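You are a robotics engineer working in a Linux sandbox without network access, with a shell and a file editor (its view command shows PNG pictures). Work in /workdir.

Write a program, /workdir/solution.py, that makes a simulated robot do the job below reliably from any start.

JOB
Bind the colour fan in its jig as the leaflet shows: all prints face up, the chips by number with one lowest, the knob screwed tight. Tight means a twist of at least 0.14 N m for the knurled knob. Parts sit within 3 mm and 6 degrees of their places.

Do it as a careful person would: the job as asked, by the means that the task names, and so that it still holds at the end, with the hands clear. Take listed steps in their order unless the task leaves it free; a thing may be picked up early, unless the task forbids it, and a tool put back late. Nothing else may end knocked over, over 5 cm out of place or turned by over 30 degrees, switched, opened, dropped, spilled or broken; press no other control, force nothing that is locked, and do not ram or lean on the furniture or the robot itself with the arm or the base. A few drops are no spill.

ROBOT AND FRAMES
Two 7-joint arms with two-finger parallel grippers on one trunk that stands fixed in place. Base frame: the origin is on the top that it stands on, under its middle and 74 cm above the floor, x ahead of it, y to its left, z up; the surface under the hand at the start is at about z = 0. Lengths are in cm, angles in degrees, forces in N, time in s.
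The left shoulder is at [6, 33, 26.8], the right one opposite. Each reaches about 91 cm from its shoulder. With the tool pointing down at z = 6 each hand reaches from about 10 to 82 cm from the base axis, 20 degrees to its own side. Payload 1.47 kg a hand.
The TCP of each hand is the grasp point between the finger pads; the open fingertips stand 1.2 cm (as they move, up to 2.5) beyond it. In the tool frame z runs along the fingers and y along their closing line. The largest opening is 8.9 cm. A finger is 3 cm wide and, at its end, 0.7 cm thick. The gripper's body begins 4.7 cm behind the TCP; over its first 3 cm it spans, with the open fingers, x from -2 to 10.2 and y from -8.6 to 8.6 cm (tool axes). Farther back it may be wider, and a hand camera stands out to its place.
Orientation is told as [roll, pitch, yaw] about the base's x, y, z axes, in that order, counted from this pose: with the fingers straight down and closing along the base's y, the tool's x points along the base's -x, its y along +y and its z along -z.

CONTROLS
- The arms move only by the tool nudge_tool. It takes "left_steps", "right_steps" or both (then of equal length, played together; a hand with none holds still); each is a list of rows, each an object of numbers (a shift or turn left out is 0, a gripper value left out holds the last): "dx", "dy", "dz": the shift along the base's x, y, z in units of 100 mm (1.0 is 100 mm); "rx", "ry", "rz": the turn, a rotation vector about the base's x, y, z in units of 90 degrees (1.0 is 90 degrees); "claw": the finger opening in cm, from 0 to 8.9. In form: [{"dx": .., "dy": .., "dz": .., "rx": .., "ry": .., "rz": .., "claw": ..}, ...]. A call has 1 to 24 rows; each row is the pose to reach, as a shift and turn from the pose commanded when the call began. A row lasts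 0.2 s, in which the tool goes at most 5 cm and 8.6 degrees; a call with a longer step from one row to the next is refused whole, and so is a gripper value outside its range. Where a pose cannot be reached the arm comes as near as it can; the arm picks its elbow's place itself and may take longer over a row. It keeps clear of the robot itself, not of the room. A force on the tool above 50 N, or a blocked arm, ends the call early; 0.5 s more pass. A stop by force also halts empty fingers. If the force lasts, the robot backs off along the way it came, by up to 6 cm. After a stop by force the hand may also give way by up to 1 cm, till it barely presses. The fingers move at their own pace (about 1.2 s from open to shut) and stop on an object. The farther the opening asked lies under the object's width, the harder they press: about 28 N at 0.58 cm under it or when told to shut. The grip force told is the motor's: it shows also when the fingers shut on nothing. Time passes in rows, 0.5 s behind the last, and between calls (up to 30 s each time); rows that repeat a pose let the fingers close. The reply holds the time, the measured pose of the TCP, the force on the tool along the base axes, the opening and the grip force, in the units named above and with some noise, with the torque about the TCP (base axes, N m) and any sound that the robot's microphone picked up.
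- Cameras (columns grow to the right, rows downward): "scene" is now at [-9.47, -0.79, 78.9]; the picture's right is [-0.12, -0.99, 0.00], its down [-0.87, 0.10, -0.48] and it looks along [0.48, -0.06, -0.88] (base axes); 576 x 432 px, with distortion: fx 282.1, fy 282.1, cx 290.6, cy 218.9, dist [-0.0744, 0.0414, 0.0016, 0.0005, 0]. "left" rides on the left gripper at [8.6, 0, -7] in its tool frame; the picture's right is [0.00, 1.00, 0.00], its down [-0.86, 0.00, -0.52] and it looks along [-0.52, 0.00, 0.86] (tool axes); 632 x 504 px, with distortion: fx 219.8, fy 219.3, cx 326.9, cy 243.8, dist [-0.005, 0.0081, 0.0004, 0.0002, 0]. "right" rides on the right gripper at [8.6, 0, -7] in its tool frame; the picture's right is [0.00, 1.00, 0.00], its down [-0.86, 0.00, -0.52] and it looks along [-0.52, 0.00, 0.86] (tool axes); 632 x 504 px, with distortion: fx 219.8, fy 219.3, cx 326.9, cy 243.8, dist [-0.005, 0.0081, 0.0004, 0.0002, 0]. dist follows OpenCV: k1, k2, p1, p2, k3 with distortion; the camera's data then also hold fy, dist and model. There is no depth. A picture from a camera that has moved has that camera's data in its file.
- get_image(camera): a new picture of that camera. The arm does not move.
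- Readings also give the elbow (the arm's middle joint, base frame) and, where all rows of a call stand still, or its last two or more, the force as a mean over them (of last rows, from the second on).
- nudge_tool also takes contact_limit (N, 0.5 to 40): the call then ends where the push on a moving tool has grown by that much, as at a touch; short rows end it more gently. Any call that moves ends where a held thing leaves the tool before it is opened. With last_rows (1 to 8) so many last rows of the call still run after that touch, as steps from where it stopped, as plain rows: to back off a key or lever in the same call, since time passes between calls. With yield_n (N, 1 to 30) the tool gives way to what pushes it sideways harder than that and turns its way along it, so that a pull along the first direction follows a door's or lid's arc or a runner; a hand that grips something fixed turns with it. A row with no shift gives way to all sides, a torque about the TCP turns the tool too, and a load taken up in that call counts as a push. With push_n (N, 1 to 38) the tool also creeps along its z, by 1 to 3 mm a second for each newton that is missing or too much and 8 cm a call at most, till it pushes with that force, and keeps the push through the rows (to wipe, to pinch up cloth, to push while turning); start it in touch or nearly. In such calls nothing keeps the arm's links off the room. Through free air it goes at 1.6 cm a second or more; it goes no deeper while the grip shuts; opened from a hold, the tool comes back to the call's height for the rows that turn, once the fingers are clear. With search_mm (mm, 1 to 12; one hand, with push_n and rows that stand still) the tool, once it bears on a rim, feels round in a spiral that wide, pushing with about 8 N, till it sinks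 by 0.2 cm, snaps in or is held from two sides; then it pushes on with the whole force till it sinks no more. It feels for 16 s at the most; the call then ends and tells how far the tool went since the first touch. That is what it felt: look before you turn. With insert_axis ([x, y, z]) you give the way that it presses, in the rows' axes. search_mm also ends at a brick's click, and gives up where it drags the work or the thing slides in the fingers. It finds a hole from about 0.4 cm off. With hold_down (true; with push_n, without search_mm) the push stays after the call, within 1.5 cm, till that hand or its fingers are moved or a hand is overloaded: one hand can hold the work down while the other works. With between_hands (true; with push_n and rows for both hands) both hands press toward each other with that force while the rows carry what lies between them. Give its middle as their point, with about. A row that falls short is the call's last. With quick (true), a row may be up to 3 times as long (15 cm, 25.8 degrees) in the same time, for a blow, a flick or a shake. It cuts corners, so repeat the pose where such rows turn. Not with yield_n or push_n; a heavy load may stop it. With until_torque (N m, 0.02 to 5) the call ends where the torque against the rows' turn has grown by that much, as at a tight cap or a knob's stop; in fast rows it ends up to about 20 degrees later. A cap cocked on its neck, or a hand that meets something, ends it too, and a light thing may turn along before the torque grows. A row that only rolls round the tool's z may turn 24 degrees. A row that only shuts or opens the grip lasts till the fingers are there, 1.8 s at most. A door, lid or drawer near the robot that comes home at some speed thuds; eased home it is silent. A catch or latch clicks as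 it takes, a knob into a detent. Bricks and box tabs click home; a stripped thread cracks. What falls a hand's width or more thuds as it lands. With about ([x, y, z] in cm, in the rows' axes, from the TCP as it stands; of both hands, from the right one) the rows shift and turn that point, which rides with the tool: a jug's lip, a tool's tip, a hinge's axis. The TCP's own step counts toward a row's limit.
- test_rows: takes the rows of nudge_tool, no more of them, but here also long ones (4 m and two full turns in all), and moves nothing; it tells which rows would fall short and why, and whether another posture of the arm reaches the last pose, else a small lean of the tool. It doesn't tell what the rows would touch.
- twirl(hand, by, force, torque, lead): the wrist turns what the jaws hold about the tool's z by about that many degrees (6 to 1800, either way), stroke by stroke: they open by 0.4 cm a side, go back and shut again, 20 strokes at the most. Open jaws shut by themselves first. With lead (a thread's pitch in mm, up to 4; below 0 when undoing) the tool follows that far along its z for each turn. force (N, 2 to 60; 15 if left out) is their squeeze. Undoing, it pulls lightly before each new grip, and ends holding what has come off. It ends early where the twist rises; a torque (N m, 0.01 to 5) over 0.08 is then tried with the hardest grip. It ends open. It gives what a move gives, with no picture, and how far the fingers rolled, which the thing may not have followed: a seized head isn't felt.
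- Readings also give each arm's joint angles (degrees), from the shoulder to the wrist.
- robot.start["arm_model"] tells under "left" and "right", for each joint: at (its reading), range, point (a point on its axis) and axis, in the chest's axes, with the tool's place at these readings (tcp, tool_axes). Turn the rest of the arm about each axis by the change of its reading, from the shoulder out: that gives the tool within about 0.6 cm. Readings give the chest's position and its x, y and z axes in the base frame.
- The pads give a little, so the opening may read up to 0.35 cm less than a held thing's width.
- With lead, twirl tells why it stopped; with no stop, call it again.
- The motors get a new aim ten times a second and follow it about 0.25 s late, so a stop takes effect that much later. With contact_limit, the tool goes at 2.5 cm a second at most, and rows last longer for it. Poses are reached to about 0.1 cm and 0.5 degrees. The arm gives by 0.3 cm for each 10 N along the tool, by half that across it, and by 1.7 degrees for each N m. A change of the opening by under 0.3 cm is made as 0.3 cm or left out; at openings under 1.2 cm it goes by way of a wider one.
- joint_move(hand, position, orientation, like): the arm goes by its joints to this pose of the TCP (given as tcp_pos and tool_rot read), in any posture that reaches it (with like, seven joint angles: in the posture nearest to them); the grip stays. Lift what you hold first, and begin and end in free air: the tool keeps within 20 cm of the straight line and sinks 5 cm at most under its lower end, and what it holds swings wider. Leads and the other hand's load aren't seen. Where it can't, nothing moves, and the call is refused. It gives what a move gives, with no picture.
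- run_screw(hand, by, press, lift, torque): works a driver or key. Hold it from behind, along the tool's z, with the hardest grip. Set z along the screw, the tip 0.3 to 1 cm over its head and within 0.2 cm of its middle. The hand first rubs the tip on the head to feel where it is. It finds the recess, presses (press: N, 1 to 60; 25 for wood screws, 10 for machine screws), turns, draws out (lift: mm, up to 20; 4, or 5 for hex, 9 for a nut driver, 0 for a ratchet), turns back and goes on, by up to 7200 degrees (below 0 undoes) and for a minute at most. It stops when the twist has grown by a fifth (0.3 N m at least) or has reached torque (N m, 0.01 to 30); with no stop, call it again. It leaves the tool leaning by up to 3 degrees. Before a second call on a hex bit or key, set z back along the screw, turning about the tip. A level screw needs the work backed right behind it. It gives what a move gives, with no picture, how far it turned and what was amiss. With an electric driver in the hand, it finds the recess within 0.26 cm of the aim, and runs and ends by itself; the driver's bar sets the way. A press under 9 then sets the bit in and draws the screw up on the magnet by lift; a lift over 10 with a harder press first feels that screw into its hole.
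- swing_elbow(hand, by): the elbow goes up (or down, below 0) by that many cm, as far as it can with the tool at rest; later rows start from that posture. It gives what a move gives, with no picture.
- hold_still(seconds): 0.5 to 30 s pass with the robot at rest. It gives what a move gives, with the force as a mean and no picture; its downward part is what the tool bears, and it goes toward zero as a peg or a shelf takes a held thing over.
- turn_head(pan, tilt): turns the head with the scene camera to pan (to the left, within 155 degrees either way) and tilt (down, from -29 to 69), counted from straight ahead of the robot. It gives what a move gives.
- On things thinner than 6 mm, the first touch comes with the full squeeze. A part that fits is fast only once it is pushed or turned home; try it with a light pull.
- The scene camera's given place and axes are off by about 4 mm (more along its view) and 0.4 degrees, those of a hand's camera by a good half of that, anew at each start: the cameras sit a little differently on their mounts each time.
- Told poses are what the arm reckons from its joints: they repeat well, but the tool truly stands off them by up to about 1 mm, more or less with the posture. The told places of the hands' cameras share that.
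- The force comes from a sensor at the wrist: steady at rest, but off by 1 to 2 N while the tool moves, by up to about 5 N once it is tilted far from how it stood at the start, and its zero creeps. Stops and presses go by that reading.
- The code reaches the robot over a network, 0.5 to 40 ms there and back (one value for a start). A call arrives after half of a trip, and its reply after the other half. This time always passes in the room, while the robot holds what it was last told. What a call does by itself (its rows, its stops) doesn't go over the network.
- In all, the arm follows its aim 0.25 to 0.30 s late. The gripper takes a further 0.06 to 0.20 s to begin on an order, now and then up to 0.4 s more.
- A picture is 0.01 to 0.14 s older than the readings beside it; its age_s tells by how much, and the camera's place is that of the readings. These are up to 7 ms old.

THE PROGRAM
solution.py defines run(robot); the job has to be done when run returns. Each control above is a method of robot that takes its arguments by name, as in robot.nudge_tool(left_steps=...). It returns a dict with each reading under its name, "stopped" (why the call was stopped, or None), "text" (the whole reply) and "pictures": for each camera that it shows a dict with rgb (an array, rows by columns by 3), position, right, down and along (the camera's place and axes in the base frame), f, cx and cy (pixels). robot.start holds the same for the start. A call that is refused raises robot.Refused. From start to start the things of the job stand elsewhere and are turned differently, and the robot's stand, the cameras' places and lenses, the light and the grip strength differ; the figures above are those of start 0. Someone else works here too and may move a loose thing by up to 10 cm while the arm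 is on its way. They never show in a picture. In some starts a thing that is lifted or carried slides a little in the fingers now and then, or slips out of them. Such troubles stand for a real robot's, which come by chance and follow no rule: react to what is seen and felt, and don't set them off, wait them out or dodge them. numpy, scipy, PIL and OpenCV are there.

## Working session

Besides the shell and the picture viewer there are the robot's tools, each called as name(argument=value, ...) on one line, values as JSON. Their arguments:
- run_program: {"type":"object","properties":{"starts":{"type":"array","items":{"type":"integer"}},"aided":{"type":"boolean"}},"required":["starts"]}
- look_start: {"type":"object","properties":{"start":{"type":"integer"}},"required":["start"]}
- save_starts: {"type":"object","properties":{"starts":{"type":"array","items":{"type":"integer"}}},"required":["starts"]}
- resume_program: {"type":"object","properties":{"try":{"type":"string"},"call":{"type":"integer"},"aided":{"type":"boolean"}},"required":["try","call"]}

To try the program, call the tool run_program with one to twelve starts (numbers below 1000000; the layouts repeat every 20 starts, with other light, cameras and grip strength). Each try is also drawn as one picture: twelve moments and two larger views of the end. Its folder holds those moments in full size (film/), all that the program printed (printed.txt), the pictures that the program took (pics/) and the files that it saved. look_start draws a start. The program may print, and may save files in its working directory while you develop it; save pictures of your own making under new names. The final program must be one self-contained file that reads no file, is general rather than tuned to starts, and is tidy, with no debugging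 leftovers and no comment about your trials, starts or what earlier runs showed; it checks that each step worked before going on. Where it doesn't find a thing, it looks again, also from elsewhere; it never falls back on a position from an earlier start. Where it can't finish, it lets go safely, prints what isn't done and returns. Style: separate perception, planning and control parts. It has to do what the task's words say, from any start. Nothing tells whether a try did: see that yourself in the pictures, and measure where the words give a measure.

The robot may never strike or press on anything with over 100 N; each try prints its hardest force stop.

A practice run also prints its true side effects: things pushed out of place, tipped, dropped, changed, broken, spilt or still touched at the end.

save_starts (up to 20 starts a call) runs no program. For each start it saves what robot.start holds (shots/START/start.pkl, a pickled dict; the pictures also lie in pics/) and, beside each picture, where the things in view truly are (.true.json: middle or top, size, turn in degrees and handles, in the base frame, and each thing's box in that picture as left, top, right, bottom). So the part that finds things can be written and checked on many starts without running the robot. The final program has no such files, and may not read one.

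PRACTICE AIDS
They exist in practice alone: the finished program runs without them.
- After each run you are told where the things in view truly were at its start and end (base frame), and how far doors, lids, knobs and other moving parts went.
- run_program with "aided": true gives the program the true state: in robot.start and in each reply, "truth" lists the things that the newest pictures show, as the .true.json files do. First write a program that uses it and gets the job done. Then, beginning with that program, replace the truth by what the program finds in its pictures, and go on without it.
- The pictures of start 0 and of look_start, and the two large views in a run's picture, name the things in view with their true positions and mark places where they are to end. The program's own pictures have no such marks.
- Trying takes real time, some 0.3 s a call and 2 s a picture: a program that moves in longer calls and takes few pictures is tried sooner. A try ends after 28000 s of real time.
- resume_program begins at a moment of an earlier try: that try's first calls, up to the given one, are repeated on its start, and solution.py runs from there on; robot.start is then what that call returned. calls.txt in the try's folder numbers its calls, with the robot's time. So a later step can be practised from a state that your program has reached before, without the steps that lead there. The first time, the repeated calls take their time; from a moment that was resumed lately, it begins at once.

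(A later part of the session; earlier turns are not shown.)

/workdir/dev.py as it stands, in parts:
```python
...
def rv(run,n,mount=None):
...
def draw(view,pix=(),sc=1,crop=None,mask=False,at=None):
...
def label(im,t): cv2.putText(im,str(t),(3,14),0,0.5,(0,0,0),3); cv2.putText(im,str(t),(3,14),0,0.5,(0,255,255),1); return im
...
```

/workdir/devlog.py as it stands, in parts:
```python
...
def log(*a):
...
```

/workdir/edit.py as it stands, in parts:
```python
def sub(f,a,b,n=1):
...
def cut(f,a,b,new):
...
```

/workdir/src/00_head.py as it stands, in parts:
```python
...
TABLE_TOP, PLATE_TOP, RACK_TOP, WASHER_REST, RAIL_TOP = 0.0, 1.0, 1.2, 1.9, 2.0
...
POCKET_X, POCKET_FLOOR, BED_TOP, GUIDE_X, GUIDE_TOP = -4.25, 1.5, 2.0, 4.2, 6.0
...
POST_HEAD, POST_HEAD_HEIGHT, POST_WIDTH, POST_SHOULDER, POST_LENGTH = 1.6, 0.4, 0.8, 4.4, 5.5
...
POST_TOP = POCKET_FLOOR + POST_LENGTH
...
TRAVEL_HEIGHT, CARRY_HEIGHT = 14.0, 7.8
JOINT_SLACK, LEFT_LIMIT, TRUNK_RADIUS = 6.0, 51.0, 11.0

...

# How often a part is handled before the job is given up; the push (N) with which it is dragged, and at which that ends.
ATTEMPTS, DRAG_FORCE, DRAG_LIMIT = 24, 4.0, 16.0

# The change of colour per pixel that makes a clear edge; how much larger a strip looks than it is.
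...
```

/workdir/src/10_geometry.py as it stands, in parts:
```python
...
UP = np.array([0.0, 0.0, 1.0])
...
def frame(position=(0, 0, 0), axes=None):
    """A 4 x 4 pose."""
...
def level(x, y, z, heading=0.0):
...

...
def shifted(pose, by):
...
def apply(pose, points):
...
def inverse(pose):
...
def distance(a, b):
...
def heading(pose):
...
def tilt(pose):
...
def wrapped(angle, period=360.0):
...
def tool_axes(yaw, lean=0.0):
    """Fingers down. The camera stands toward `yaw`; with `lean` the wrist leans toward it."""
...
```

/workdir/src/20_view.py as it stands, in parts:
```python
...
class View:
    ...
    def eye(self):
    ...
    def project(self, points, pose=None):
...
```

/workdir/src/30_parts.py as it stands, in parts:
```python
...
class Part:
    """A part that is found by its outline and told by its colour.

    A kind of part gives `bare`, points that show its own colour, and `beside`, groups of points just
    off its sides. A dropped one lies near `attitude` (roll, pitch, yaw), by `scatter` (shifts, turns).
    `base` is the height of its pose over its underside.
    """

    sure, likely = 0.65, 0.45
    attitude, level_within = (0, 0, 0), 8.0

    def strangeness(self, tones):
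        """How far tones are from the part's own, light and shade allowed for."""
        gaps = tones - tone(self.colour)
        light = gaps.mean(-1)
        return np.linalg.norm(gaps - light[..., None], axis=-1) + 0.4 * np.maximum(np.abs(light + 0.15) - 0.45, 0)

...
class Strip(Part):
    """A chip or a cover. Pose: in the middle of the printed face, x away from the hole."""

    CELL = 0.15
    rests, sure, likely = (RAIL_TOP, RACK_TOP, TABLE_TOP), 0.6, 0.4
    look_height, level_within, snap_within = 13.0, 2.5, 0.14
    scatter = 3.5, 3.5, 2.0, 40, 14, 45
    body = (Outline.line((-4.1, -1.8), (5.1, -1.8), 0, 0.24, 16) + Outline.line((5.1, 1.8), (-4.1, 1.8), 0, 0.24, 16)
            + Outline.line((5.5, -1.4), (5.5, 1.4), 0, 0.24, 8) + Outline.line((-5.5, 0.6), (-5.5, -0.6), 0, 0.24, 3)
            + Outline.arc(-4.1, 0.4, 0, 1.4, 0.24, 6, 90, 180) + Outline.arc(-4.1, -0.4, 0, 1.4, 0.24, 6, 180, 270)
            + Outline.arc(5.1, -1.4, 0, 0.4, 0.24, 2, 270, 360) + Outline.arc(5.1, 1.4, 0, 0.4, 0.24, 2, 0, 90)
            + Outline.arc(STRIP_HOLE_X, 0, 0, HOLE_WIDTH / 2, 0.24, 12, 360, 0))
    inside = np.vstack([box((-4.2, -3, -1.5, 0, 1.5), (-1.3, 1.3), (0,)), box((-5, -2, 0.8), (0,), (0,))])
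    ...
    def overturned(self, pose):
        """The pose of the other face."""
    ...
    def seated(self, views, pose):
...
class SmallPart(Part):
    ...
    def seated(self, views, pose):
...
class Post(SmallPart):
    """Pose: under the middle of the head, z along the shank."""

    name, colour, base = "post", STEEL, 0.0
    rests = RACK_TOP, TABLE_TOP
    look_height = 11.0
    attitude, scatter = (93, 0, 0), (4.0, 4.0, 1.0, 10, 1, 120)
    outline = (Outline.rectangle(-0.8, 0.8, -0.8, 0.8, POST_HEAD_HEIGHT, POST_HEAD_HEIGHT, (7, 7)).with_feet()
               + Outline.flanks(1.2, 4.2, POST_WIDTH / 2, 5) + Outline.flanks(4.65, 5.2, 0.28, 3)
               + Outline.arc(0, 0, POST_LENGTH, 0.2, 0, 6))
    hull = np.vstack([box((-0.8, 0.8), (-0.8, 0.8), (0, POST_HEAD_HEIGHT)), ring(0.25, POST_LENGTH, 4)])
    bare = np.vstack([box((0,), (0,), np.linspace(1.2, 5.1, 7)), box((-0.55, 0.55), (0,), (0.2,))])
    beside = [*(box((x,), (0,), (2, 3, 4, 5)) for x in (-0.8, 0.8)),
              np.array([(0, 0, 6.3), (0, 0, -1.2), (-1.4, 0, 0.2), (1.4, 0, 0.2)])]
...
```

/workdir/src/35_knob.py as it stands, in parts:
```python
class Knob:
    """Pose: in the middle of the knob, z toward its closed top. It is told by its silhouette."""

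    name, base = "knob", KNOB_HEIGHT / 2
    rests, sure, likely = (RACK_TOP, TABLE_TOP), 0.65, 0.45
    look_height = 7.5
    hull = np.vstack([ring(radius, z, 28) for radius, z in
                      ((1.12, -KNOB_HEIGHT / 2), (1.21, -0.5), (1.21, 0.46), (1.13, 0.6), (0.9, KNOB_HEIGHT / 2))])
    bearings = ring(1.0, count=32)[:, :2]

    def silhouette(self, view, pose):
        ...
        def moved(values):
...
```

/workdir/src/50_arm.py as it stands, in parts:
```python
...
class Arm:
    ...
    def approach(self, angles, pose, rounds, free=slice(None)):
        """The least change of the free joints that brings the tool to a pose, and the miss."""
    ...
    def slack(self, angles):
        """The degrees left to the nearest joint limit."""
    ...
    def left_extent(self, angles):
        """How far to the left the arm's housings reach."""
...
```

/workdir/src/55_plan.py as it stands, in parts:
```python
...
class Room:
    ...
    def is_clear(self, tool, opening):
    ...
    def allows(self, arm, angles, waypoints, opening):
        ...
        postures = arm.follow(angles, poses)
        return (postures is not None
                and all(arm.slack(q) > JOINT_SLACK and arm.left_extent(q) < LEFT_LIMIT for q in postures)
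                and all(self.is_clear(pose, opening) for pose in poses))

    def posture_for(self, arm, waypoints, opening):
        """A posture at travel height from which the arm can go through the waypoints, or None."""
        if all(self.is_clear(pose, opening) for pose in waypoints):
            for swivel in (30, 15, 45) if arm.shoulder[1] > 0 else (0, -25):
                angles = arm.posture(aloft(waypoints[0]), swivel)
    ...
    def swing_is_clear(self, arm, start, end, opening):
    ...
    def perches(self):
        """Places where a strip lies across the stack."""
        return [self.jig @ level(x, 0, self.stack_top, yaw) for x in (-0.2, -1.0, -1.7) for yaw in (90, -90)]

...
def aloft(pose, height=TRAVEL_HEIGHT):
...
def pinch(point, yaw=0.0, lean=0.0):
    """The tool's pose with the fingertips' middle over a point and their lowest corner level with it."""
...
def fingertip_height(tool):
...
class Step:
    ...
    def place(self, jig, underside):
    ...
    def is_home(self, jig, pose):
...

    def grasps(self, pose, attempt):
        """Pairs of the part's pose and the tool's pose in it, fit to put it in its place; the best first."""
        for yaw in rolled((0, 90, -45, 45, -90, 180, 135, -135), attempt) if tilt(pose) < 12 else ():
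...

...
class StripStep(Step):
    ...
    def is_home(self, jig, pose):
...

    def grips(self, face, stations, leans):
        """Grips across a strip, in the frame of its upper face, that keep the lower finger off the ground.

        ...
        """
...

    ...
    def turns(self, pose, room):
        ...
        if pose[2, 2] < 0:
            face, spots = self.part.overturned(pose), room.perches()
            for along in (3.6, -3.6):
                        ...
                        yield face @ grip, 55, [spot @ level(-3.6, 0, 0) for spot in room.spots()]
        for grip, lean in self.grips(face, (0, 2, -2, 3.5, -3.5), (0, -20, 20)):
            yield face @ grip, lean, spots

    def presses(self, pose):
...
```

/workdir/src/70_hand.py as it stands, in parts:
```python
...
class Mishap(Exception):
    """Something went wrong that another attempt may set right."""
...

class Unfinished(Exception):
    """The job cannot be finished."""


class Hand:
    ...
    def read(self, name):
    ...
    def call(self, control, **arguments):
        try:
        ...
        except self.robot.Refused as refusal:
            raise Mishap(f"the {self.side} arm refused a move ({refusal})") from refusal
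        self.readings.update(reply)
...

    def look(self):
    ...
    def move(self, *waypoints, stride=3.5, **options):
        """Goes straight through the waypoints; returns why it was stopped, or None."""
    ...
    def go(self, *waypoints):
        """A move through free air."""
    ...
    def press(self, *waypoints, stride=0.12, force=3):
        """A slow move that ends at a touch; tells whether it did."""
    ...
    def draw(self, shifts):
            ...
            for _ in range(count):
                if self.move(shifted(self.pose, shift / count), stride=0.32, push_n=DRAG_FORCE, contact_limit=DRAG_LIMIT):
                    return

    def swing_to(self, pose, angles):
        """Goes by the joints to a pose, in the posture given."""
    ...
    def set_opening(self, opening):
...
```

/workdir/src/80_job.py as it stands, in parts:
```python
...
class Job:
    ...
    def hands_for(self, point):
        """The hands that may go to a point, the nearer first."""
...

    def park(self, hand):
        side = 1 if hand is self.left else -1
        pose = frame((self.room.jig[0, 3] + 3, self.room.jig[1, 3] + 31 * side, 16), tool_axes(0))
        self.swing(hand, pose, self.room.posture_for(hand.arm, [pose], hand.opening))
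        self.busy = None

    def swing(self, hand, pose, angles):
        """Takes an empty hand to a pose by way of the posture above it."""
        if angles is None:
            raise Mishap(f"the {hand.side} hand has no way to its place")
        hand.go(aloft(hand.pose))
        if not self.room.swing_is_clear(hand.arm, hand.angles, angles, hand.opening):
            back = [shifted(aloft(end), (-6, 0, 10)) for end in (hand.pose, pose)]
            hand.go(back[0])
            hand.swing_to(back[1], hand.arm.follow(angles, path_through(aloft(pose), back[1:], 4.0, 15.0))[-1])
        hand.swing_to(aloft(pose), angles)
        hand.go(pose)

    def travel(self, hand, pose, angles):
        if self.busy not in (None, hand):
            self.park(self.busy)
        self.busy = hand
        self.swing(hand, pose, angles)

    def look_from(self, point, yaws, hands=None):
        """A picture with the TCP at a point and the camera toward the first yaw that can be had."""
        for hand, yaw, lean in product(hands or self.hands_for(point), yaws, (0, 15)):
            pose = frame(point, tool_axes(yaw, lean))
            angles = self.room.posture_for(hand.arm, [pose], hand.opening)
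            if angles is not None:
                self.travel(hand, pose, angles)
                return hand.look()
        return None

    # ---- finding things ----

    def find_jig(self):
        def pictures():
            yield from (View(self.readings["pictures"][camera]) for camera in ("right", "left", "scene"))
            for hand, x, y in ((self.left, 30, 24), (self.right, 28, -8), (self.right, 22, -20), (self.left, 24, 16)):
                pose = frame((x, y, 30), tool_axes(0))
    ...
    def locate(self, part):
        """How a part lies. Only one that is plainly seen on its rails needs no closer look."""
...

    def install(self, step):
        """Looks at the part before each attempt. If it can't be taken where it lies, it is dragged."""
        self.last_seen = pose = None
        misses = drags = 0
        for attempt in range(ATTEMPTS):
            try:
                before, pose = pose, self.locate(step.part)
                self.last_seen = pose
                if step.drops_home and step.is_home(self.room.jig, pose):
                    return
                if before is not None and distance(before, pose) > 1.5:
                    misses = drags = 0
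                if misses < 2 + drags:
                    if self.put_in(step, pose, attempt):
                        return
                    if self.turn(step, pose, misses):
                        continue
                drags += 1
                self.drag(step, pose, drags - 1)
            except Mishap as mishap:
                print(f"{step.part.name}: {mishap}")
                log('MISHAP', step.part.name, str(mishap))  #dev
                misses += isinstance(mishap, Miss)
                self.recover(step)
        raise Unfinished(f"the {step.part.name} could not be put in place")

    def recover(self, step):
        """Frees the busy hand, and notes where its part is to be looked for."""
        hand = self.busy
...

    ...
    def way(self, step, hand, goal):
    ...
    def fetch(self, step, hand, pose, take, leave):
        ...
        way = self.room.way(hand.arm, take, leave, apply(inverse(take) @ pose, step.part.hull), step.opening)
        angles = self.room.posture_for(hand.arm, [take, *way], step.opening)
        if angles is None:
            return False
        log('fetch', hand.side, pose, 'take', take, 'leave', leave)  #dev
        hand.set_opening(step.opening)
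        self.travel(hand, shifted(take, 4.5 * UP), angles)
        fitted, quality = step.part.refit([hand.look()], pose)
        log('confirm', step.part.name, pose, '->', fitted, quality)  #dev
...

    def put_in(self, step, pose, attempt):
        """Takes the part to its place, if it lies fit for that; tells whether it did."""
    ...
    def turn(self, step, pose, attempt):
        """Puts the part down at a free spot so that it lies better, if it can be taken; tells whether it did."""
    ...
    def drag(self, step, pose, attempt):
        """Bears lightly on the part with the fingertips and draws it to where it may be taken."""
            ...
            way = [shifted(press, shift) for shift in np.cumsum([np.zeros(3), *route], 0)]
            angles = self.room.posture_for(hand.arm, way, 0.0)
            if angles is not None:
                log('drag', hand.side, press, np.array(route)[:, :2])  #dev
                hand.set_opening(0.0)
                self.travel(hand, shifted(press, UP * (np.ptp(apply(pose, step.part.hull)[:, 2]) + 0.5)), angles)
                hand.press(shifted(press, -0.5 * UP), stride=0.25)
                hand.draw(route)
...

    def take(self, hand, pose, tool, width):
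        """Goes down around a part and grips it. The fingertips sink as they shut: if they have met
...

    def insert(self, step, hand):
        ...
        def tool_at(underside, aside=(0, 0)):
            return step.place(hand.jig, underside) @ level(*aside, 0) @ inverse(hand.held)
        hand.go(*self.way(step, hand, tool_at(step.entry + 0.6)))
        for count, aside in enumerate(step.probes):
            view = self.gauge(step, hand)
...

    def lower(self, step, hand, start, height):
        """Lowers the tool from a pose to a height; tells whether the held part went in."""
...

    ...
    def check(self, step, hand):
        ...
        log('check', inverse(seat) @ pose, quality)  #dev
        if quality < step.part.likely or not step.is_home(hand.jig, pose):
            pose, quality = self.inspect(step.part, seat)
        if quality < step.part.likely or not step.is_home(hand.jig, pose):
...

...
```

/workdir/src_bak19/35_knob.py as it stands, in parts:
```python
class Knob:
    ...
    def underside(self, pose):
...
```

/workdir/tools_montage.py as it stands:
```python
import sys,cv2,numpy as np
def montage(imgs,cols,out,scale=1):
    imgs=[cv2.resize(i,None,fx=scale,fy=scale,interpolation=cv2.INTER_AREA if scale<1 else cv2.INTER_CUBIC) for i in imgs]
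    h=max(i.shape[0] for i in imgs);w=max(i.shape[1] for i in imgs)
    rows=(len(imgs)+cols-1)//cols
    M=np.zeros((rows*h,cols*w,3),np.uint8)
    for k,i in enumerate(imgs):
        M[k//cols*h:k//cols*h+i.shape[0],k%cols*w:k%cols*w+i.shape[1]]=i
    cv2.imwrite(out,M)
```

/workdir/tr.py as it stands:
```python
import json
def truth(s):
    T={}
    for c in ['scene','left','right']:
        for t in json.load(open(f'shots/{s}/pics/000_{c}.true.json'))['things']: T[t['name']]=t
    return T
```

```bash
cd /workdir; for s in 0 14 16 8; do echo == $s; grep -m1 -B7 REFUSED runs/027_start$s/log.txt | cut -c1-220; done
```

```text
== 0
  #628 look left v155 
  #629 l joint  t 980.3 32.27 -1.08 15.24 | 0.0 -0.1 174.9 F -0.3 0.3 -0.4 Tz -0.01 gap 5.11 0.1 q 21 -2 31 132 2 50 46   
  #630 look left v156 
inspect chip 5 (32.22 -1.07 2.26 | 178.2 24.3 78.0) -> (32.34 -1.08 2.22 | 179.2 24.1 78.0) 0.96
RESULT chip 5 (1.26 4.99 2.22 | 179.2 24.1 78.0) 0.96
fetch right (32.34 -1.08 2.22 | 179.2 24.1 78.0) take (32.66 0.56 3.86 | -178.9 -44.1 -102.4) leave (30.89 -6.93 6.12 | 180.0 -20.0 90.0)
  #631 l joint  t 982.8 34.12 25.0 15.96 | 0.1 0.2 179.9 F -0.2 0.1 -0.6 Tz -0.01 gap 5.11 0.0 q -15 -36 31 157 21 57 -2   
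  #632 right joint_move REFUSED the right arm refused a move (it found no way there; nothing moved)
== 14
  #922 r joint  t 1524.3 25.66 4.09 17.02 | -0.3 0.0 105.1 F 0.3 -0.7 -0.1 Tz -0.01 gap 5.12 0.0 q 60 -5 2 133 0 52 137   stops so far: 1, the hardest at 50 N
  #923 look right v220 
  #924 r joint  t 1526.4 25.69 4.1 16.98 | 0.0 0.1 175.1 F 0.4 -0.7 -0.1 Tz -0.01 gap 5.12 0.1 q 61 -5 1 133 0 52 67   stops so far: 1, the hardest at 50 N
  #925 look right v221 
inspect chip 7 (25.70 4.11 4.00 | 179.8 0.1 90.4) -> (25.75 4.29 3.80 | 179.6 0.1 89.9) 0.85
RESULT chip 7 (-0.09 0.17 3.80 | 179.6 0.1 89.6) 0.85
fetch right (25.75 4.29 3.80 | 179.6 0.1 89.9) take (25.75 9.94 5.78 | -179.4 -55.1 -90.6) leave (38.35 4.00 9.88 | 180.0 55.0 -89.7)
  #926 right joint_move REFUSED the right arm refused a move (it found no way there; nothing moved)
== 16
  #687 l nudge  t 1126.5 26.37 -1.06 14.01 | 0.4 0.1 0.6 F 0.1 -0.7 -0.3 Tz -0.02 gap 5.12 0.0 q 26 -8 32 140 5 47 -124   
  #688 l joint  t 1129.6 21.28 30.96 13.98 | -0.2 -20.1 -175.4 F -0.1 -0.8 -0.4 Tz -0.06 gap 5.12 0.1 q -12 -45 16 166 12 79 -3   
  #689 l nudge  t 1130.8 21.29 31.02 8.74 | -0.2 -20.1 -175.4 F -0.2 -0.5 -0.7 Tz -0.05 gap 5.12 0.1 q -12 -37 18 171 14 66 -2   
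  #690 look left v175 
confirm chip 5 (19.93 30.89 2.24 | 0.0 0.0 4.5) -> (19.71 30.91 2.24 | 0.0 0.0 4.6) 0.0
MISHAP chip 5 it is not where it was seen
  #691 l nudge  t 1132.1 21.28 31.04 13.96 | 0.4 -19.9 -175.6 F 0.0 -0.4 -0.9 Tz -0.05 gap 5.12 0.0 q -12 -45 15 166 12 79 -3   
  #692 left joint_move REFUSED the left arm refused a move (it found no way there; nothing moved)
== 8
  #828 r joint  t 1414.7 28.99 -32.0 16.01 | -0.2 -0.2 179.9 F -0.6 0.5 -0.1 Tz -0.02 gap 5.12 0.1 q 2 -48 0 167 0 62 2   
  #829 l joint  t 1417.0 19.07 11.07 17.01 | 0.1 0.1 179.9 F 0.1 1.3 1.1 Tz 0.0 gap 5.08 0.1 q 11 -57 44 159 37 72 26   
  #830 look left v210 
locate chip 9 210 (19.72 27.49 2.24 | 0.0 0.0 -97.0) 0.11
locate chip 9 210 (26.35 28.65 1.44 | 0.0 0.0 -81.3) 0.0
locate chip 9 210 (25.71 7.99 0.24 | 0.0 0.0 -25.4) 0.09
  #831 l joint  t 1422.4 29.04 30.01 15.96 | 0.0 0.0 -179.8 F 0.4 1.2 1.0 Tz 0.0 gap 5.08 0.2 q -24 -54 30 165 26 67 -15   
  #832 right joint_move REFUSED the right arm refused a move (it found no way there; nothing moved)
```

```bash
cd /workdir; cat dev.py; cat edit.py; for s in 0 3 13; do echo == $s; grep -E "CHAOS|^inspect|MISHAP|^fetch" runs/024_start$s/log.txt | head -6 | cut -c1-170; grep -B6 -m1 "^inspect" runs/024_start$s/log.txt | grep look; done; ls runs/024_start0 | grep -v '^v[0-9]'
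```

```text
import glob,pickle,json,sys,time,os
exec(''.join(open(f).read() for f in sorted(glob.glob('/workdir/src/*.py'))))
from tools_montage import montage
from tr import truth
np.set_printoptions(precision=2,suppress=True,linewidth=160)
def _tool(d,h): return frame(d[h+'_tcp_pos'],Rotation.from_euler('xyz',d[h+'_tool_rot'],degrees=True).as_matrix()@TOOL_DOWN)
_c, _s = np.cos(np.radians(31.13)), np.sin(np.radians(31.13))
CAM0 = np.array([[0, -_c, -_s, 8.57], [1, 0, 0, 0], [0, -_s, _c, -7.06], [0, 0, 0, 1]])
def exv(run,n,mount=None,gap=8.89):
    d=pickle.load(open(f'runs/{run}/ex_{n}.pkl','rb')); h,p=list(d['pictures'].items())[0]
    v=View(p,mount)
    if 'last' in d: return v.ride_on(_tool(d['last'],h),d['last'][h+'_finger_gap'],7)
    return v.ride_on(v.told@inverse(CAM0),gap,8)
def stv(s,h):
    d=pickle.load(open(f'shots/{s}/start.pkl','rb')); v=View(d['pictures'][h])
    return v if h=='scene' else v.ride_on(_tool(d,h),8.89,8)
def rv(run,n,mount=None):
    run=glob.glob(f'runs/{run}*')[0]
    d=pickle.load(open(f'{run}/v{n:03d}.pkl','rb')); v=View.__new__(View); v.__dict__.update(d)
    v.rgb=cv2.imdecode(d['png'],1); v.pixels=v.rgb.astype(np.float32); v.free=np.ones(v.rgb.shape[:2],np.uint8)
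    v.findings={}; v.brightness=float(np.median(v.pixels[:300:4, ::4]))
    if mount is not None: v.pose=v.told@mount
    return v.ride_on(v.tool,d['opening'])
def P(pose):
    return '(%.2f %.2f %.2f | %s)'%(*pose[:3,3],' '.join('%.1f'%a for a in Rotation.from_matrix(pose[:3,:3]).as_euler('xyz',degrees=True)))
def draw(view,pix=(),sc=1,crop=None,mask=False,at=None):
    im=view.rgb[...,::-1].copy()
    if mask: im[view.free==0,2]=200
    o=np.zeros(2)
    if crop is not None:
        crop=np.array(crop)
        c=(np.vstack(pix).mean(0) if at is None else np.array(at)).round().astype(int); o=np.maximum(c-crop,0); im=im[o[1]:o[1]+2*crop[1],o[0]:o[0]+2*crop[0]]
        if im.size==0: im=np.zeros((2*crop[1],2*crop[0],3),np.uint8)
    im=cv2.resize(im,None,fx=sc,fy=sc,interpolation=cv2.INTER_CUBIC)
    for k,Q in enumerate(pix):
        for p in Q:
            q=((p-o+0.5)*sc-0.5).round().astype(int)
            if 0<=q[0]<im.shape[1] and 0<=q[1]<im.shape[0]: cv2.circle(im,tuple(map(int,q)),1 if sc>1.5 else 0,[(0,255,0),(255,0,255),(0,255,255),(255,255,0)][k%4],-1)
    return im
def label(im,t): cv2.putText(im,str(t),(3,14),0,0.5,(0,0,0),3); cv2.putText(im,str(t),(3,14),0,0.5,(0,255,255),1); return im
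def grid(view,pose,x0,x1,y0,y1,ppc,step=0.5,gamma=1):
    xs=np.arange(x1,x0,-1/ppc);ys=np.arange(y1,y0,-1/ppc)
    im=view.flatten(pose,xs,ys)[0][...,::-1]; im=(255*(im/255)**gamma).astype(np.uint8).copy()
    for x in np.arange(np.ceil(x0/step)*step,x1,step):
        r=int(round((x1-x)*ppc)); cv2.line(im,(0,r),(10,r),(0,255,0),1); cv2.putText(im,f'{x:g}',(12,r+4),0,0.35,(0,255,0),1)
    for y in np.arange(np.ceil(y0/step)*step,y1,step):
        r=int(round((y1-y)*ppc)); cv2.line(im,(r,0),(r,10),(0,255,0),1); cv2.putText(im,f'{y:g}',(r-10,22),0,0.35,(0,255,0),1)
    return im

COL='red orange yellow green teal blue purple pink brown grey silver white'.split()
TN=['back cover']+[c+' chip' for c in COL]+['title cover']
def sub(f,a,b,n=1):
    f='src/'+f if not f.startswith(('src','dev')) else f
    s=open(f).read(); assert s.count(a)>=1,(f,a); open(f,'w').write(s.replace(a,b) if n==0 else s.replace(a,b,n))
def cut(f,a,b,new):
    f='src/'+f if not f.startswith(('src','dev')) else f
    s=open(f).read(); i=s.index(a); j=s.index(b,i+1) if b else len(s); open(f,'w').write(s[:i]+new+s[j:])
== 0
inspect post (41.04 -38.52 1.20 | 0.0 0.0 2.6) -> (40.93 -38.62 1.30 | 0.0 0.4 2.1) 0.81
fetch right (40.92 -38.62 1.20 | 0.0 0.0 1.7) take (40.92 -38.62 6.20 | 180.0 0.0 1.7) leave (26.68 -6.07 7.10 | 180.0 0.0 0.4)
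CHAOS drop post (-4.07 -0.37 7.87 | 0.4 0.3 0.3)
MISHAP post CHAOS
inspect post (26.68 -6.07 1.50 | 0.0 0.0 0.4) -> (27.01 -5.72 3.15 | 113.7 18.5 -122.2) 0.67
fetch right (27.01 -5.72 3.15 | 113.7 18.5 -122.2) take (24.61 -3.69 3.85 | 180.0 0.0 139.8) leave (43.58 -2.87 3.01 | 180.0 0.0 90.3)
  #54 look right v016 
  #58 look right v017 
== 3
inspect post (41.02 -28.59 1.20 | 0.0 0.0 0.2) -> (40.95 -28.37 1.21 | -0.1 0.0 -0.5) 0.8
fetch right (40.95 -28.37 1.20 | 0.0 0.0 -0.5) take (40.95 -28.37 6.20 | 180.0 0.0 -0.5) leave (26.67 4.05 7.10 | 180.0 0.0 -0.4)
CHAOS drop post (-1.98 -4.99 7.86 | -0.1 -0.0 0.2)
MISHAP post CHAOS
inspect post (30.07 -3.63 2.00 | -0.1 -0.0 -0.2) -> (29.43 -3.09 4.50 | 106.6 -12.3 -169.1) 0.45
inspect post (31.90 -23.49 0.00 | 0.0 0.0 84.2) -> (28.46 -22.70 2.43 | 92.3 -2.7 82.9) 0.38
  #54 look right v016 
  #58 look right v017 
== 13
inspect post (38.77 -23.95 1.20 | 0.0 0.0 2.5) -> (38.74 -23.91 1.27 | -0.4 -0.1 1.7) 0.81
fetch right (38.72 -23.90 1.20 | 0.0 0.0 1.6) take (38.72 -23.90 6.20 | 180.0 0.0 1.6) leave (26.64 8.95 7.10 | 180.0 0.0 0.0)
CHAOS drop post (-2.65 -4.40 7.83 | 0.3 -0.2 0.4)
MISHAP post CHAOS
inspect post (29.27 1.77 2.00 | 0.3 -0.2 0.6) -> (28.01 1.53 1.75 | 106.6 4.2 -69.1) 0.58
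inspect post (33.86 8.84 2.00 | 0.0 0.0 -0.1) -> (36.33 8.42 2.12 | 91.6 -0.4 -106.6) 0.48
  #54 look right v016 
  #58 look right v017 
calls.txt
ck00.pkl
film
film.png
log.txt
pics
printed.txt
solution.py
```

```bash
cd /workdir; python3 - <<'E'
from dev import *
ims=[]
for s,at in ((0,(27,-5.7,2)),(3,(28.5,-1,2)),(13,(28,3.5,2))):
    for n in (16,17,18):
        v=rv(f'024_start{s}',n)
        ims.append(label(draw(v,[],2,crop=(115,85),at=v.project(at)),f'{s} {n}'))
cv2.imwrite('a.png',np.vstack([np.hstack(ims[i:i+3]) for i in (0,3,6)]))
E
```

```text
(no output)
```

View /workdir/a.png

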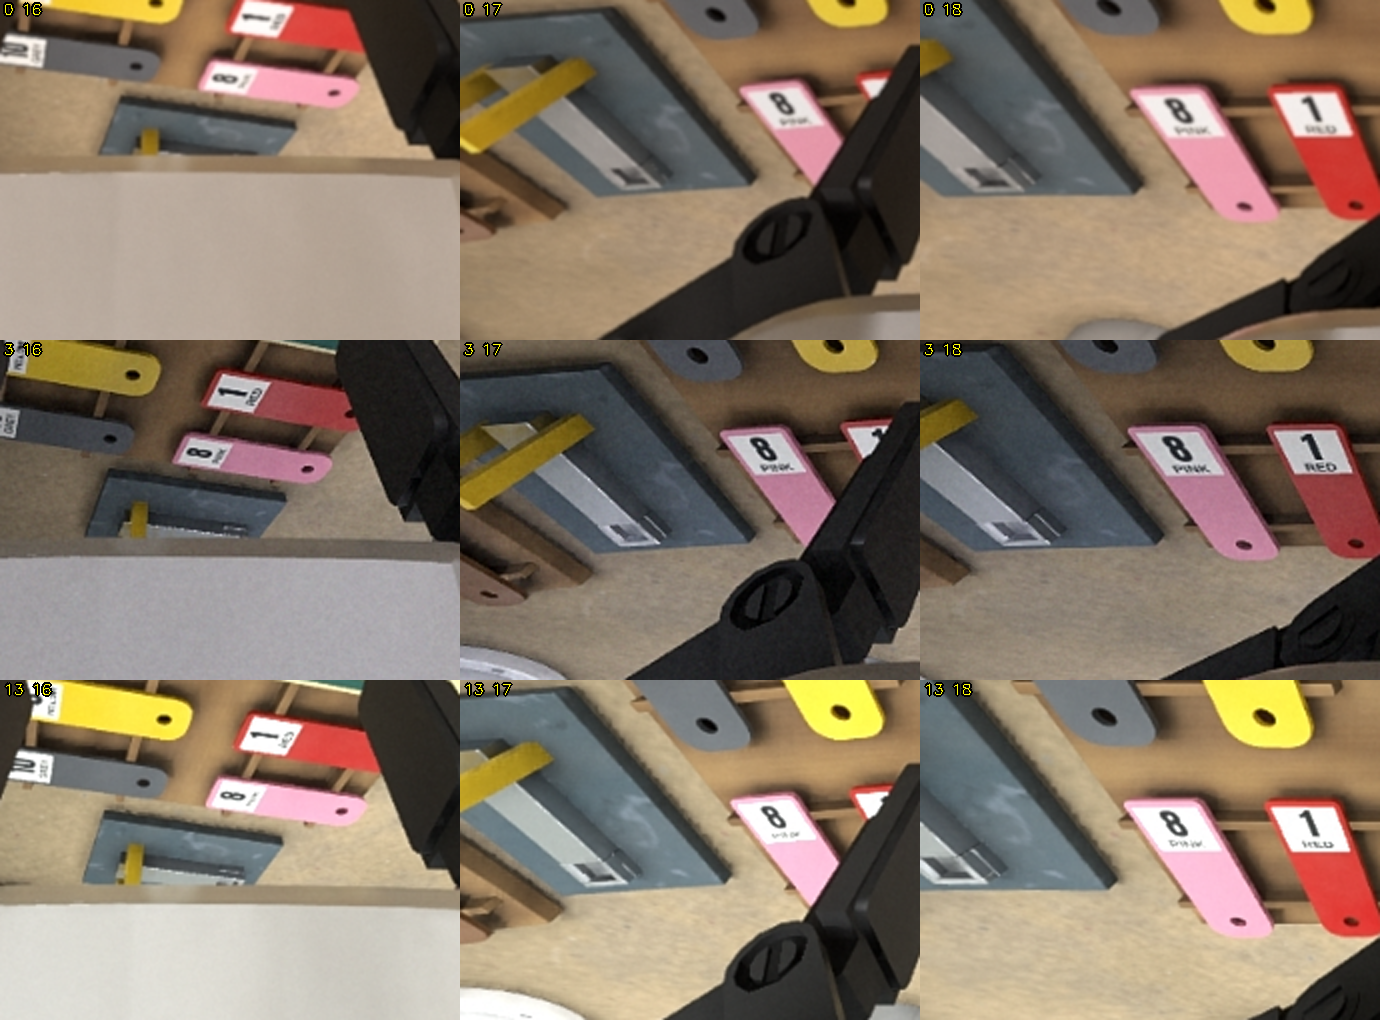

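```bash
cd /workdir; python3 - <<'E'
from dev import *
import re
ims=[]
for s,at in ((0,(27,-5.7,2)),(3,(28.5,-1,2)),(13,(28,3.5,2))):
    L=open(f'runs/024_start{s}/log.txt').read().split('CHAOS drop')[1]
    ns=[int(x) for x in re.findall(r'look \w+ v(\d+)',L)[:3]]
    for n in ns:
        v=rv(f'024_start{s}',n)
        ims.append(label(draw(v,[],2,crop=(115,85),at=v.project(at)),f'{s} {n}'))
cv2.imwrite('a.png',np.vstack([np.hstack(ims[i:i+3]) for i in (0,3,6)]))
E
```

```text
(no output)
```

View /workdir/a.png

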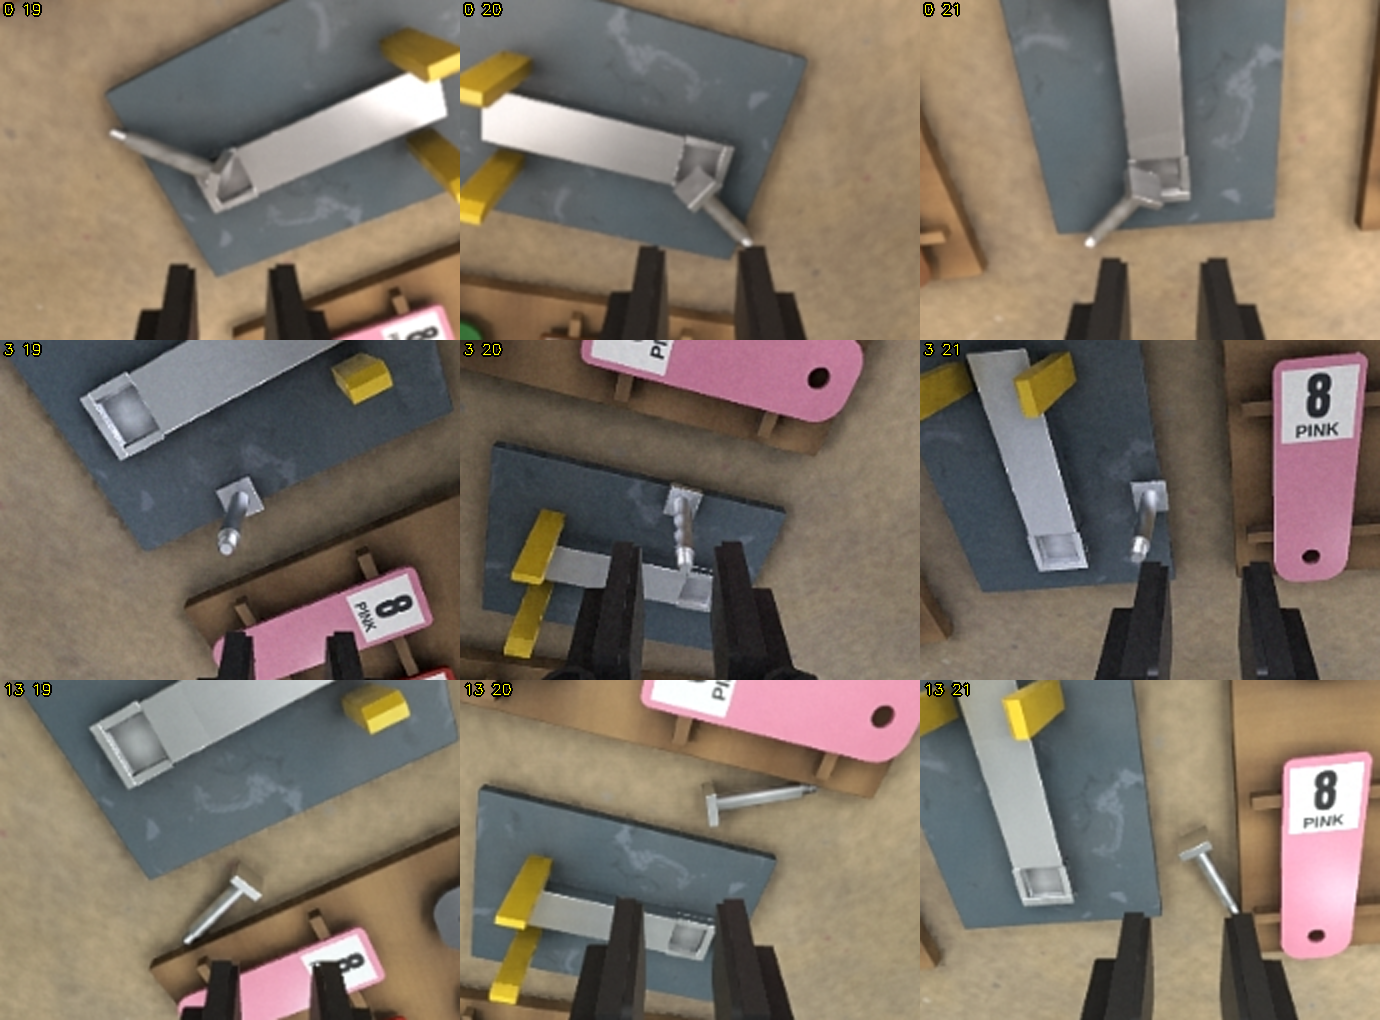

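```bash
cd /workdir; for d in runs/01[4-9]_start* runs/02[0-7]_start*; do n=$(grep -c "^=====" $d/log.txt 2>/dev/null); s=$(grep -h "MISHAP.*slipped" $d/log.txt 2>/dev/null | sed 's/MISHAP //; s/ it slipped.*//' | tr '\n' ','); c=$(grep -c "CHAOS drop" $d/log.txt 2>/dev/null); echo "$(basename $d) steps=$n chaos=$c $s"; done | awk '$2!="steps="' | column -c 200
```

```text
bash: column: command not found
```

```bash
cd /workdir; for d in runs/01[4-9]_start* runs/02[0-7]_start*; do [ -f $d/log.txt ] || continue; n=$(grep -c "^=====" $d/log.txt); s=$(grep -h "MISHAP.*slipped" $d/log.txt | sed 's/MISHAP //; s/ it slipped.*//' | uniq | tr '\n' ','); c=$(grep -c "CHAOS drop" $d/log.txt); echo -n "$(basename $d | sed s/_start/:/) n$n c$c $s;  "; done
```

```text
014:0 n0 c0 ;  015:0 n9 c0 ;  015:3 n6 c0 ;  016:1 n17 c0 ;  016:2 n17 c0 chip 6,;  016:6 n17 c0 ;  016:7 n17 c0 ;  017:1 n0 c0 ;  018:13 n17 c0 chip 5,;  018:26 n17 c0 ;  018:37 n17 c0 ;  018:9 n17 c0 ;  019:10 n17 c0 ;  019:11 n11 c0 chip 9,;  019:26 n17 c0 ;  019:4 n17 c0 chip 1,chip 6,;  019:5 n17 c0 ;  019:8 n17 c0 ;  020:12 n5 c0 chip 3,;  020:14 n17 c0 ;  020:15 n10 c0 ;  020:16 n17 c0 ;  020:18 n17 c0 chip 7,;  020:19 n10 c0 ;  021:12 n0 c0 ;  022:12 n0 c0 ;  023:12 n0 c0 ;  024:0 n1 c1 ;  024:13 n1 c1 ;  024:2 n4 c4 ;  024:3 n1 c1 ;  025:1 n17 c0 ;  025:11 n17 c0 chip 1,;  025:12 n17 c0 ;  025:15 n17 c0 ;  025:17 n17 c0 chip 2,;  025:19 n17 c0 ;  025:3 n17 c0 knob,;  025:7 n17 c0 ;  026:0 n3 c2 ;  026:14 n2 c1 ;  026:16 n2 c1 ;  026:2 n3 c2 back cover,;  026:5 n2 c1 ;  026:8 n2 c1 ;  027:0 n7 c6 chip 1,;  027:14 n9 c8 chip 4,;  027:16 n7 c5 ;  027:2 n17 c14 chip 1,chip 5,chip 11,;  027:5 n3 c2 ;  027:8 n11 c10 chip 2,;  
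```

```bash
cd /workdir; cp -r src src_bak27; python3 - <<'E'
from edit import *
sub('70_hand.py','''class Unfinished(Exception):''','''class Refusal(Mishap):
    """The robot refused a call, and nothing moved."""


class Unfinished(Exception):''')
sub('70_hand.py','raise Mishap(f"the {self.side} arm refused','raise Refusal(f"the {self.side} arm refused')
sub('70_hand.py','''                if self.move(shifted(self.pose, shift / count), stride=0.32, push_n=DRAG_FORCE, contact_limit=DRAG_LIMIT):
''','''                goal = shifted(self.pose, shift / count)
                if self.move(goal, stride=0.32, push_n=DRAG_FORCE, contact_limit=DRAG_LIMIT):
''')
sub('00_head.py','''# How often a part is handled before the job is given up; the push (N) with which it is dragged, and at which that ends.
ATTEMPTS, DRAG_FORCE, DRAG_LIMIT = 24, 4.0, 16.0
''','''# How often a part is handled before the job is given up.
ATTEMPTS = 24

# The push (N) on a part that is dragged, the pull at which that ends, and the push on one that hangs on the post.
DRAG_FORCE, DRAG_LIMIT, TAMP_FORCE = 4.0, 16.0, 6.0
''')
cut('80_job.py','    def park(self, hand):','    # ---- finding things ----','''    def park(self, hand):
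        side = 1 if hand is self.left else -1
        for ahead in (3, 7):
            pose = frame(self.room.jig[:3, 3] + (ahead, 31 * side, 16), tool_axes(0))
            if self.swing(hand, pose, self.room.posture_for(hand.arm, [pose], hand.opening)):
                self.busy = None
                return
        raise Mishap(f"the {hand.side} hand has no way to its resting place")

    def swing(self, hand, pose, angles):
        """Takes an empty hand to a pose by way of the posture above it; tells whether there was a way."""
        if angles is None:
            return False
        hand.go(aloft(hand.pose))
        try:
            if not self.room.swing_is_clear(hand.arm, hand.angles, angles, hand.opening):
                back = [shifted(aloft(end), (-6, 0, 10)) for end in (hand.pose, pose)]
                hand.go(back[0])
                hand.swing_to(back[1], hand.arm.approach(angles, back[1], 6)[0])
            hand.swing_to(aloft(pose), angles)
        except Refusal:
            return False
        hand.go(pose)
        return True

    def travel(self, hand, way, opening, above=0.0):
        """Brings a hand over the first pose of a way that its arm can go on with; tells whether it could."""
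        angles = self.room.posture_for(hand.arm, way, opening)
        if angles is None:
            return False
        if self.busy not in (None, hand):
            self.park(self.busy)
        self.busy = hand
        hand.set_opening(opening)
        return self.swing(hand, shifted(way[0], above * UP), angles)

    def look_from(self, point, yaws, hands=None):
        """A picture with the TCP at a point and the camera toward the first yaw that can be had."""
        for hand, yaw, lean in product(hands or self.hands_for(point), yaws, (0, 15)):
            if self.travel(hand, [frame(point, tool_axes(yaw, lean))], hand.opening):
                return hand.look()
        return None

''')
sub('80_job.py','''        angles = self.room.posture_for(hand.arm, [take, *way], step.opening)
        if angles is None:
            return False
        log('fetch', hand.side, pose, 'take', take, 'leave', leave)  #dev
        hand.set_opening(step.opening)
        self.travel(hand, shifted(take, 4.5 * UP), angles)
''','''        if not self.travel(hand, [take, *way], step.opening, 4.5):
            return False
        log('fetch', hand.side, pose, 'take', take, 'leave', leave)  #dev
''')
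sub('80_job.py','''            angles = self.room.posture_for(hand.arm, way, 0.0)
            if angles is not None:
                log('drag', hand.side, press, np.array(route)[:, :2])  #dev
                hand.set_opening(0.0)
                self.travel(hand, shifted(press, UP * (np.ptp(apply(pose, step.part.hull)[:, 2]) + 0.5)), angles)
''','''            if self.travel(hand, way, 0.0, np.ptp(apply(pose, step.part.hull)[:, 2]) + 0.5):
                log('drag', hand.side, press, np.array(route)[:, :2])  #dev
''')
E
grep -n "hands_for" src/*.py
```

```text
src/80_job.py:37:    def hands_for(self, point):
src/80_job.py:81:        for hand, yaw, lean in product(hands or self.hands_for(point), yaws, (0, 15)):
src/80_job.py:238:        for hand, (variant, grip) in product(self.hands_for(pose[:3, 3]), step.grasps(pose, attempt)):
src/80_job.py:252:        for (take, leave), hand in product(step.transfers(pose, self.room, attempt), self.hands_for(pose[:3, 3])):
src/80_job.py:265:                                          self.hands_for(pose[:3, 3])):
```

```bash
cd /workdir; python3 - <<'E'
from edit import *
# keep the wrist away from the parked hand
sub('55_plan.py','''        return (postures is not None
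                and all(arm.slack(q) > JOINT_SLACK and arm.left_extent(q) < LEFT_LIMIT for q in postures)
                and all(self.is_clear(pose, opening) for pose in poses))
''','''        return (postures is not None
                and all(arm.slack(q) > JOINT_SLACK and arm.left_extent(q) < LEFT_LIMIT for q in postures)
                and all(self.is_clear(pose, opening) and self.trespass(arm, pose) < TRESPASS_LIMIT for pose in poses))

    def trespass(self, arm, tool):
        """How far the wrist is past the jig, on the other arm's side."""
        return (self.jig[1, 3] - apply(tool, (0, 0, -24))[1]) * np.sign(arm.shoulder[1])
''')
sub('00_head.py','JOINT_SLACK, LEFT_LIMIT, TRUNK_RADIUS = 6.0, 51.0, 11.0','JOINT_SLACK, LEFT_LIMIT, TRESPASS_LIMIT, TRUNK_RADIUS = 6.0, 51.0, 17.0, 11.0')
sub('55_plan.py','''        return [self.jig @ level(x, 0, self.stack_top, yaw) for x in (-0.2, -1.0, -1.7) for yaw in (90, -90)]''',
'''        return [self.jig @ level(x, y, self.stack_top, yaw)
                for y, x, yaw in product((0, 1, -1), (-0.2, -1.0), (90, -90))]''')
sub('55_plan.py','''        for grip, lean in self.grips(face, (0, 2, -2, 3.5, -3.5), (0, -20, 20)):
            yield face @ grip, lean, spots
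''','''        for grip, lean in self.grips(face, (0, 2, -2, 3.6, -3.6), (0, -20, 20)):
            yield face @ grip, lean, spots
''')
sub('55_plan.py','face, spots = self.part.overturned(pose), room.perches()','face, spots = self.part.overturned(pose), room.perches() + spots')
# tamp
sub('55_plan.py','''    def grasps(self, pose, attempt):
        """Pairs of the part's''','''    def is_threaded(self, jig, pose):
        """Whether the post goes through the part."""
        x, y, z = apply(inverse(jig) @ pose, self.eye)
        return self.drops_home and np.hypot(x - POCKET_X, y) < 0.45 and z < POST_TOP - 0.3

    def hangs(self, jig, pose):
        """Whether the part has stuck on its way down the post."""
        return self.is_threaded(jig, pose) and tilt(pose) < 45

    def grasps(self, pose, attempt):
        """Pairs of the part's''')
sub('55_plan.py','''    def grips(self, face, stations, leans):''','''    def hangs(self, jig, pose):
        return super().hangs(jig, pose) and abs(wrapped(heading(pose) - heading(jig))) < 5

    def grips(self, face, stations, leans):''')
sub('80_job.py','''                if misses < 2 + drags:
''','''                if step.hangs(self.room.jig, pose) and tamps < 2:
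                    tamps += 1
                    self.tamp(step)
                elif misses < 2 + drags:
''')
cut('80_job.py','    def install(self, step):','    def recover(','''    def install(self, step):
        """Looks at the part before each attempt. If it can't be taken where it lies, it is dragged."""
        self.last_seen = pose = None
        misses = shoves = 0
        for attempt in range(ATTEMPTS):
            try:
                before, pose = pose, self.locate(step.part)
                self.last_seen = pose
                if step.drops_home and step.is_home(self.room.jig, pose):
                    return
                if before is not None and distance(before, pose) > 1.5:
                    misses = shoves = 0
                if step.hangs(self.room.jig, pose) and shoves < 2:
                    shoves += 1
                    self.tamp(step)
                elif misses < 2 + shoves and self.put_in(step, pose, attempt):
                    return
                elif misses >= 2 + shoves or not self.turn(step, pose, misses):
                    shoves += 1
                    self.drag(step, pose, shoves - 1)
            except Mishap as mishap:
                print(f"{step.part.name}: {mishap}")
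                log('MISHAP', step.part.name, str(mishap))  #dev
                misses += isinstance(mishap, Miss)
                self.recover(step)
        raise Unfinished(f"the {step.part.name} could not be put in place")

''')
sub('80_job.py','''    def take(self, hand, pose, tool, width):''','''    def tamp(self, step):
        """Pushes the part down the post, with a fingertip on either side of it."""
        self.last_seen = step.place(self.room.jig, step.seat)
        for hand, yaw in product((self.right, self.left), (0, 180)):
            low = hand.jig @ pinch((POCKET_X, 0, step.seat + step.part.base), yaw)
            above = shifted(low, UP * (POST_TOP + 1 - fingertip_height(low)))
            if self.travel(hand, [above], POST_WIDTH + 0.7):
                log('tamp', hand.side, low)  #dev
                hand.press(low, stride=0.25, force=TAMP_FORCE)
                hand.go(above)
                hand.set_opening(step.opening)
                return

    def take(self, hand, pose, tool, width):''')
sub('80_job.py','''        hand.go(*self.way(step, hand, tool_at(step.entry + 0.6)))
        for count''','''        self.loosen(step, hand)
        hand.go(*self.way(step, hand, tool_at(step.entry + 0.6)))
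        for count''')
sub('80_job.py','''    def lower(self, step, hand, start, height):''','''    def loosen(self, step, hand):
        """Raises the low end of a held part that is on the post: askew, it would take the post along."""
        pose = hand.pose @ hand.held
        if step.is_threaded(hand.jig, pose):
            top = apply(pose, step.part.hull)[:, 2].max()
            flat = level(*apply(pose, step.eye)[:2], top, heading(pose)) @ level(-step.eye[0], 0, 0)
            hand.move(flat @ inverse(hand.held), stride=0.5)

    def lower(self, step, hand, start, height):''')
sub('80_job.py','''        if quality < step.part.likely or not step.is_home(hand.jig, pose):
            pose, quality = self.inspect''','''        if quality < step.part.clear or not step.is_home(hand.jig, pose):
            pose, quality = self.inspect''')
sub('30_parts.py','''    `base` is the height of its pose over its underside.
    """

    sure, likely = 0.65, 0.45''','''    `base` is the height of its pose over its underside. From a quality of `likely` on, a fit is worth
    following up; from `sure` on it is acted on; from `clear` on, one picture shows that the part is seated.
    """

    sure, likely, clear = 0.65, 0.45, 0.55''')
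sub('30_parts.py','rests, sure, likely = (RAIL_TOP, RACK_TOP, TABLE_TOP), 0.6, 0.4','''rests = RAIL_TOP, RACK_TOP, TABLE_TOP
    sure, likely, clear = 0.6, 0.4, 0.7''')
sub('35_knob.py','rests, sure, likely = (RACK_TOP, TABLE_TOP), 0.65, 0.45','''rests = RACK_TOP, TABLE_TOP
    sure, likely, clear = 0.65, 0.45, 0.65''')
E
grep -n "class Knob" src/*.py; cat t44.py; grep -E "^RESULT|^drag|push_n.*contact" runs/027_start2/log.txt | head -12 | cut -c1-200
```

```text
src/35_knob.py:1:class Knob:
src/55_plan.py:276:class KnobStep(Step):
from dev import *
import re
# which drag is planned for the poses seen in chaos runs
def job_from(run,start):
    rd=pickle.load(open(f'shots/{start}/start.pkl','rb'))
    j=Job.__new__(Job); j.readings=rd; j.left,j.right=(Hand(None,s,rd) for s in('left','right')); j.steps=assembly_steps()
    ck=pickle.load(open(sorted(glob.glob(f'runs/{run}/ck*.pkl'))[-1],'rb')); j.room=Room(ck['room']['jig']); j.room.__dict__.update(ck['room']); j.done=ck['done']
    for h in (j.left,j.right): h.mount,h.jig,h.camera=ck['hands'][h.side]
    return j
def pp(l):
    a=list(map(float,re.findall(r'-?\d+\.\d+',l))); return frame(a[:3],Rotation.from_euler('xyz',a[3:6],degrees=True).as_matrix())
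def plan_drag(j,step,pose,attempt=0):
    for k,(route,press,hand) in enumerate(product(rolled(j.room.escapes(pose),attempt),step.presses(pose),j.hands_for(pose[:3,3]))):
        way=[shifted(press,s) for s in np.cumsum([np.zeros(3),*route],0)]
        if j.room.posture_for(hand.arm,way,0.0) is not None: return k,hand.side,P(inverse(j.room.jig)@press),np.array(route)[:,:2].round(1).tolist()
if __name__=='__main__':
  for s in (0,2,5,8,14,16):
    run=f'026_start{s}'; j=job_from(run,s)
    L=open(f'runs/{run}/log.txt').read().split('\n')
    i=max(k for k,l in enumerate(L) if 'CHAOS drop' in l)
    l=[l for l in L[i:] if l.startswith('RESULT')][0]; l=l[l.index('('):]
    t=time.time(); print(s,l,plan_drag(j,j.steps[j.done],j.room.jig@pp(l)),'%.1fs'%(time.time()-t))
RESULT post (4.91 -32.63 1.20 | 0.0 0.0 54.2) 0.83
RESULT back cover (1.72 7.85 0.30 | 0.0 0.0 -2.1) 0.97
RESULT back cover (1.71 7.84 0.30 | 0.0 0.0 -2.1) 0.96
drag left (27.53 1.77 2.80 | 180.0 0.0 87.8) [[0.0, 0.0], [10.29, -0.02], [-0.01, -4.34]]
  #105 l nudge {'push_n': 4.0, 'contact_limit': 16.0} t 146.8 32.69 1.77 2.74 | 0.1 -0.1 -92.2 F -0.9 -0.4 3.4 Tz 0.01 gap 0.0 19.9 q 18 14 29 141 -14 28 148   
  #106 l nudge {'push_n': 4.0, 'contact_limit': 16.0} t 150.9 37.95 1.73 2.73 | 0.1 -0.1 -92.2 F -1.6 0.2 5.5 Tz 0.0 gap 0.0 19.5 q 17 19 26 133 -16 30 144   
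  #107 l nudge {'push_n': 4.0, 'contact_limit': 16.0} t 154.4 37.85 -2.5 2.75 | 0.1 0.0 -92.2 F -0.2 1.7 3.8 Tz -0.02 gap 0.0 20.2 q 22 23 25 126 -18 34 149   
RESULT back cover (10.98 5.69 0.30 | 0.0 0.0 -30.7) 0.99
RESULT chip 1 (0.43 -4.96 1.71 | 12.8 11.2 -43.0) 0.98
RESULT chip 1 (12.44 -0.01 0.24 | 0.0 0.0 -89.4) 1.0
RESULT chip 1 (8.69 -2.35 1.70 | -11.2 11.5 -44.8) 0.99
RESULT chip 2 (-1.90 5.59 1.72 | -9.8 -13.5 -53.8) 1.0
```

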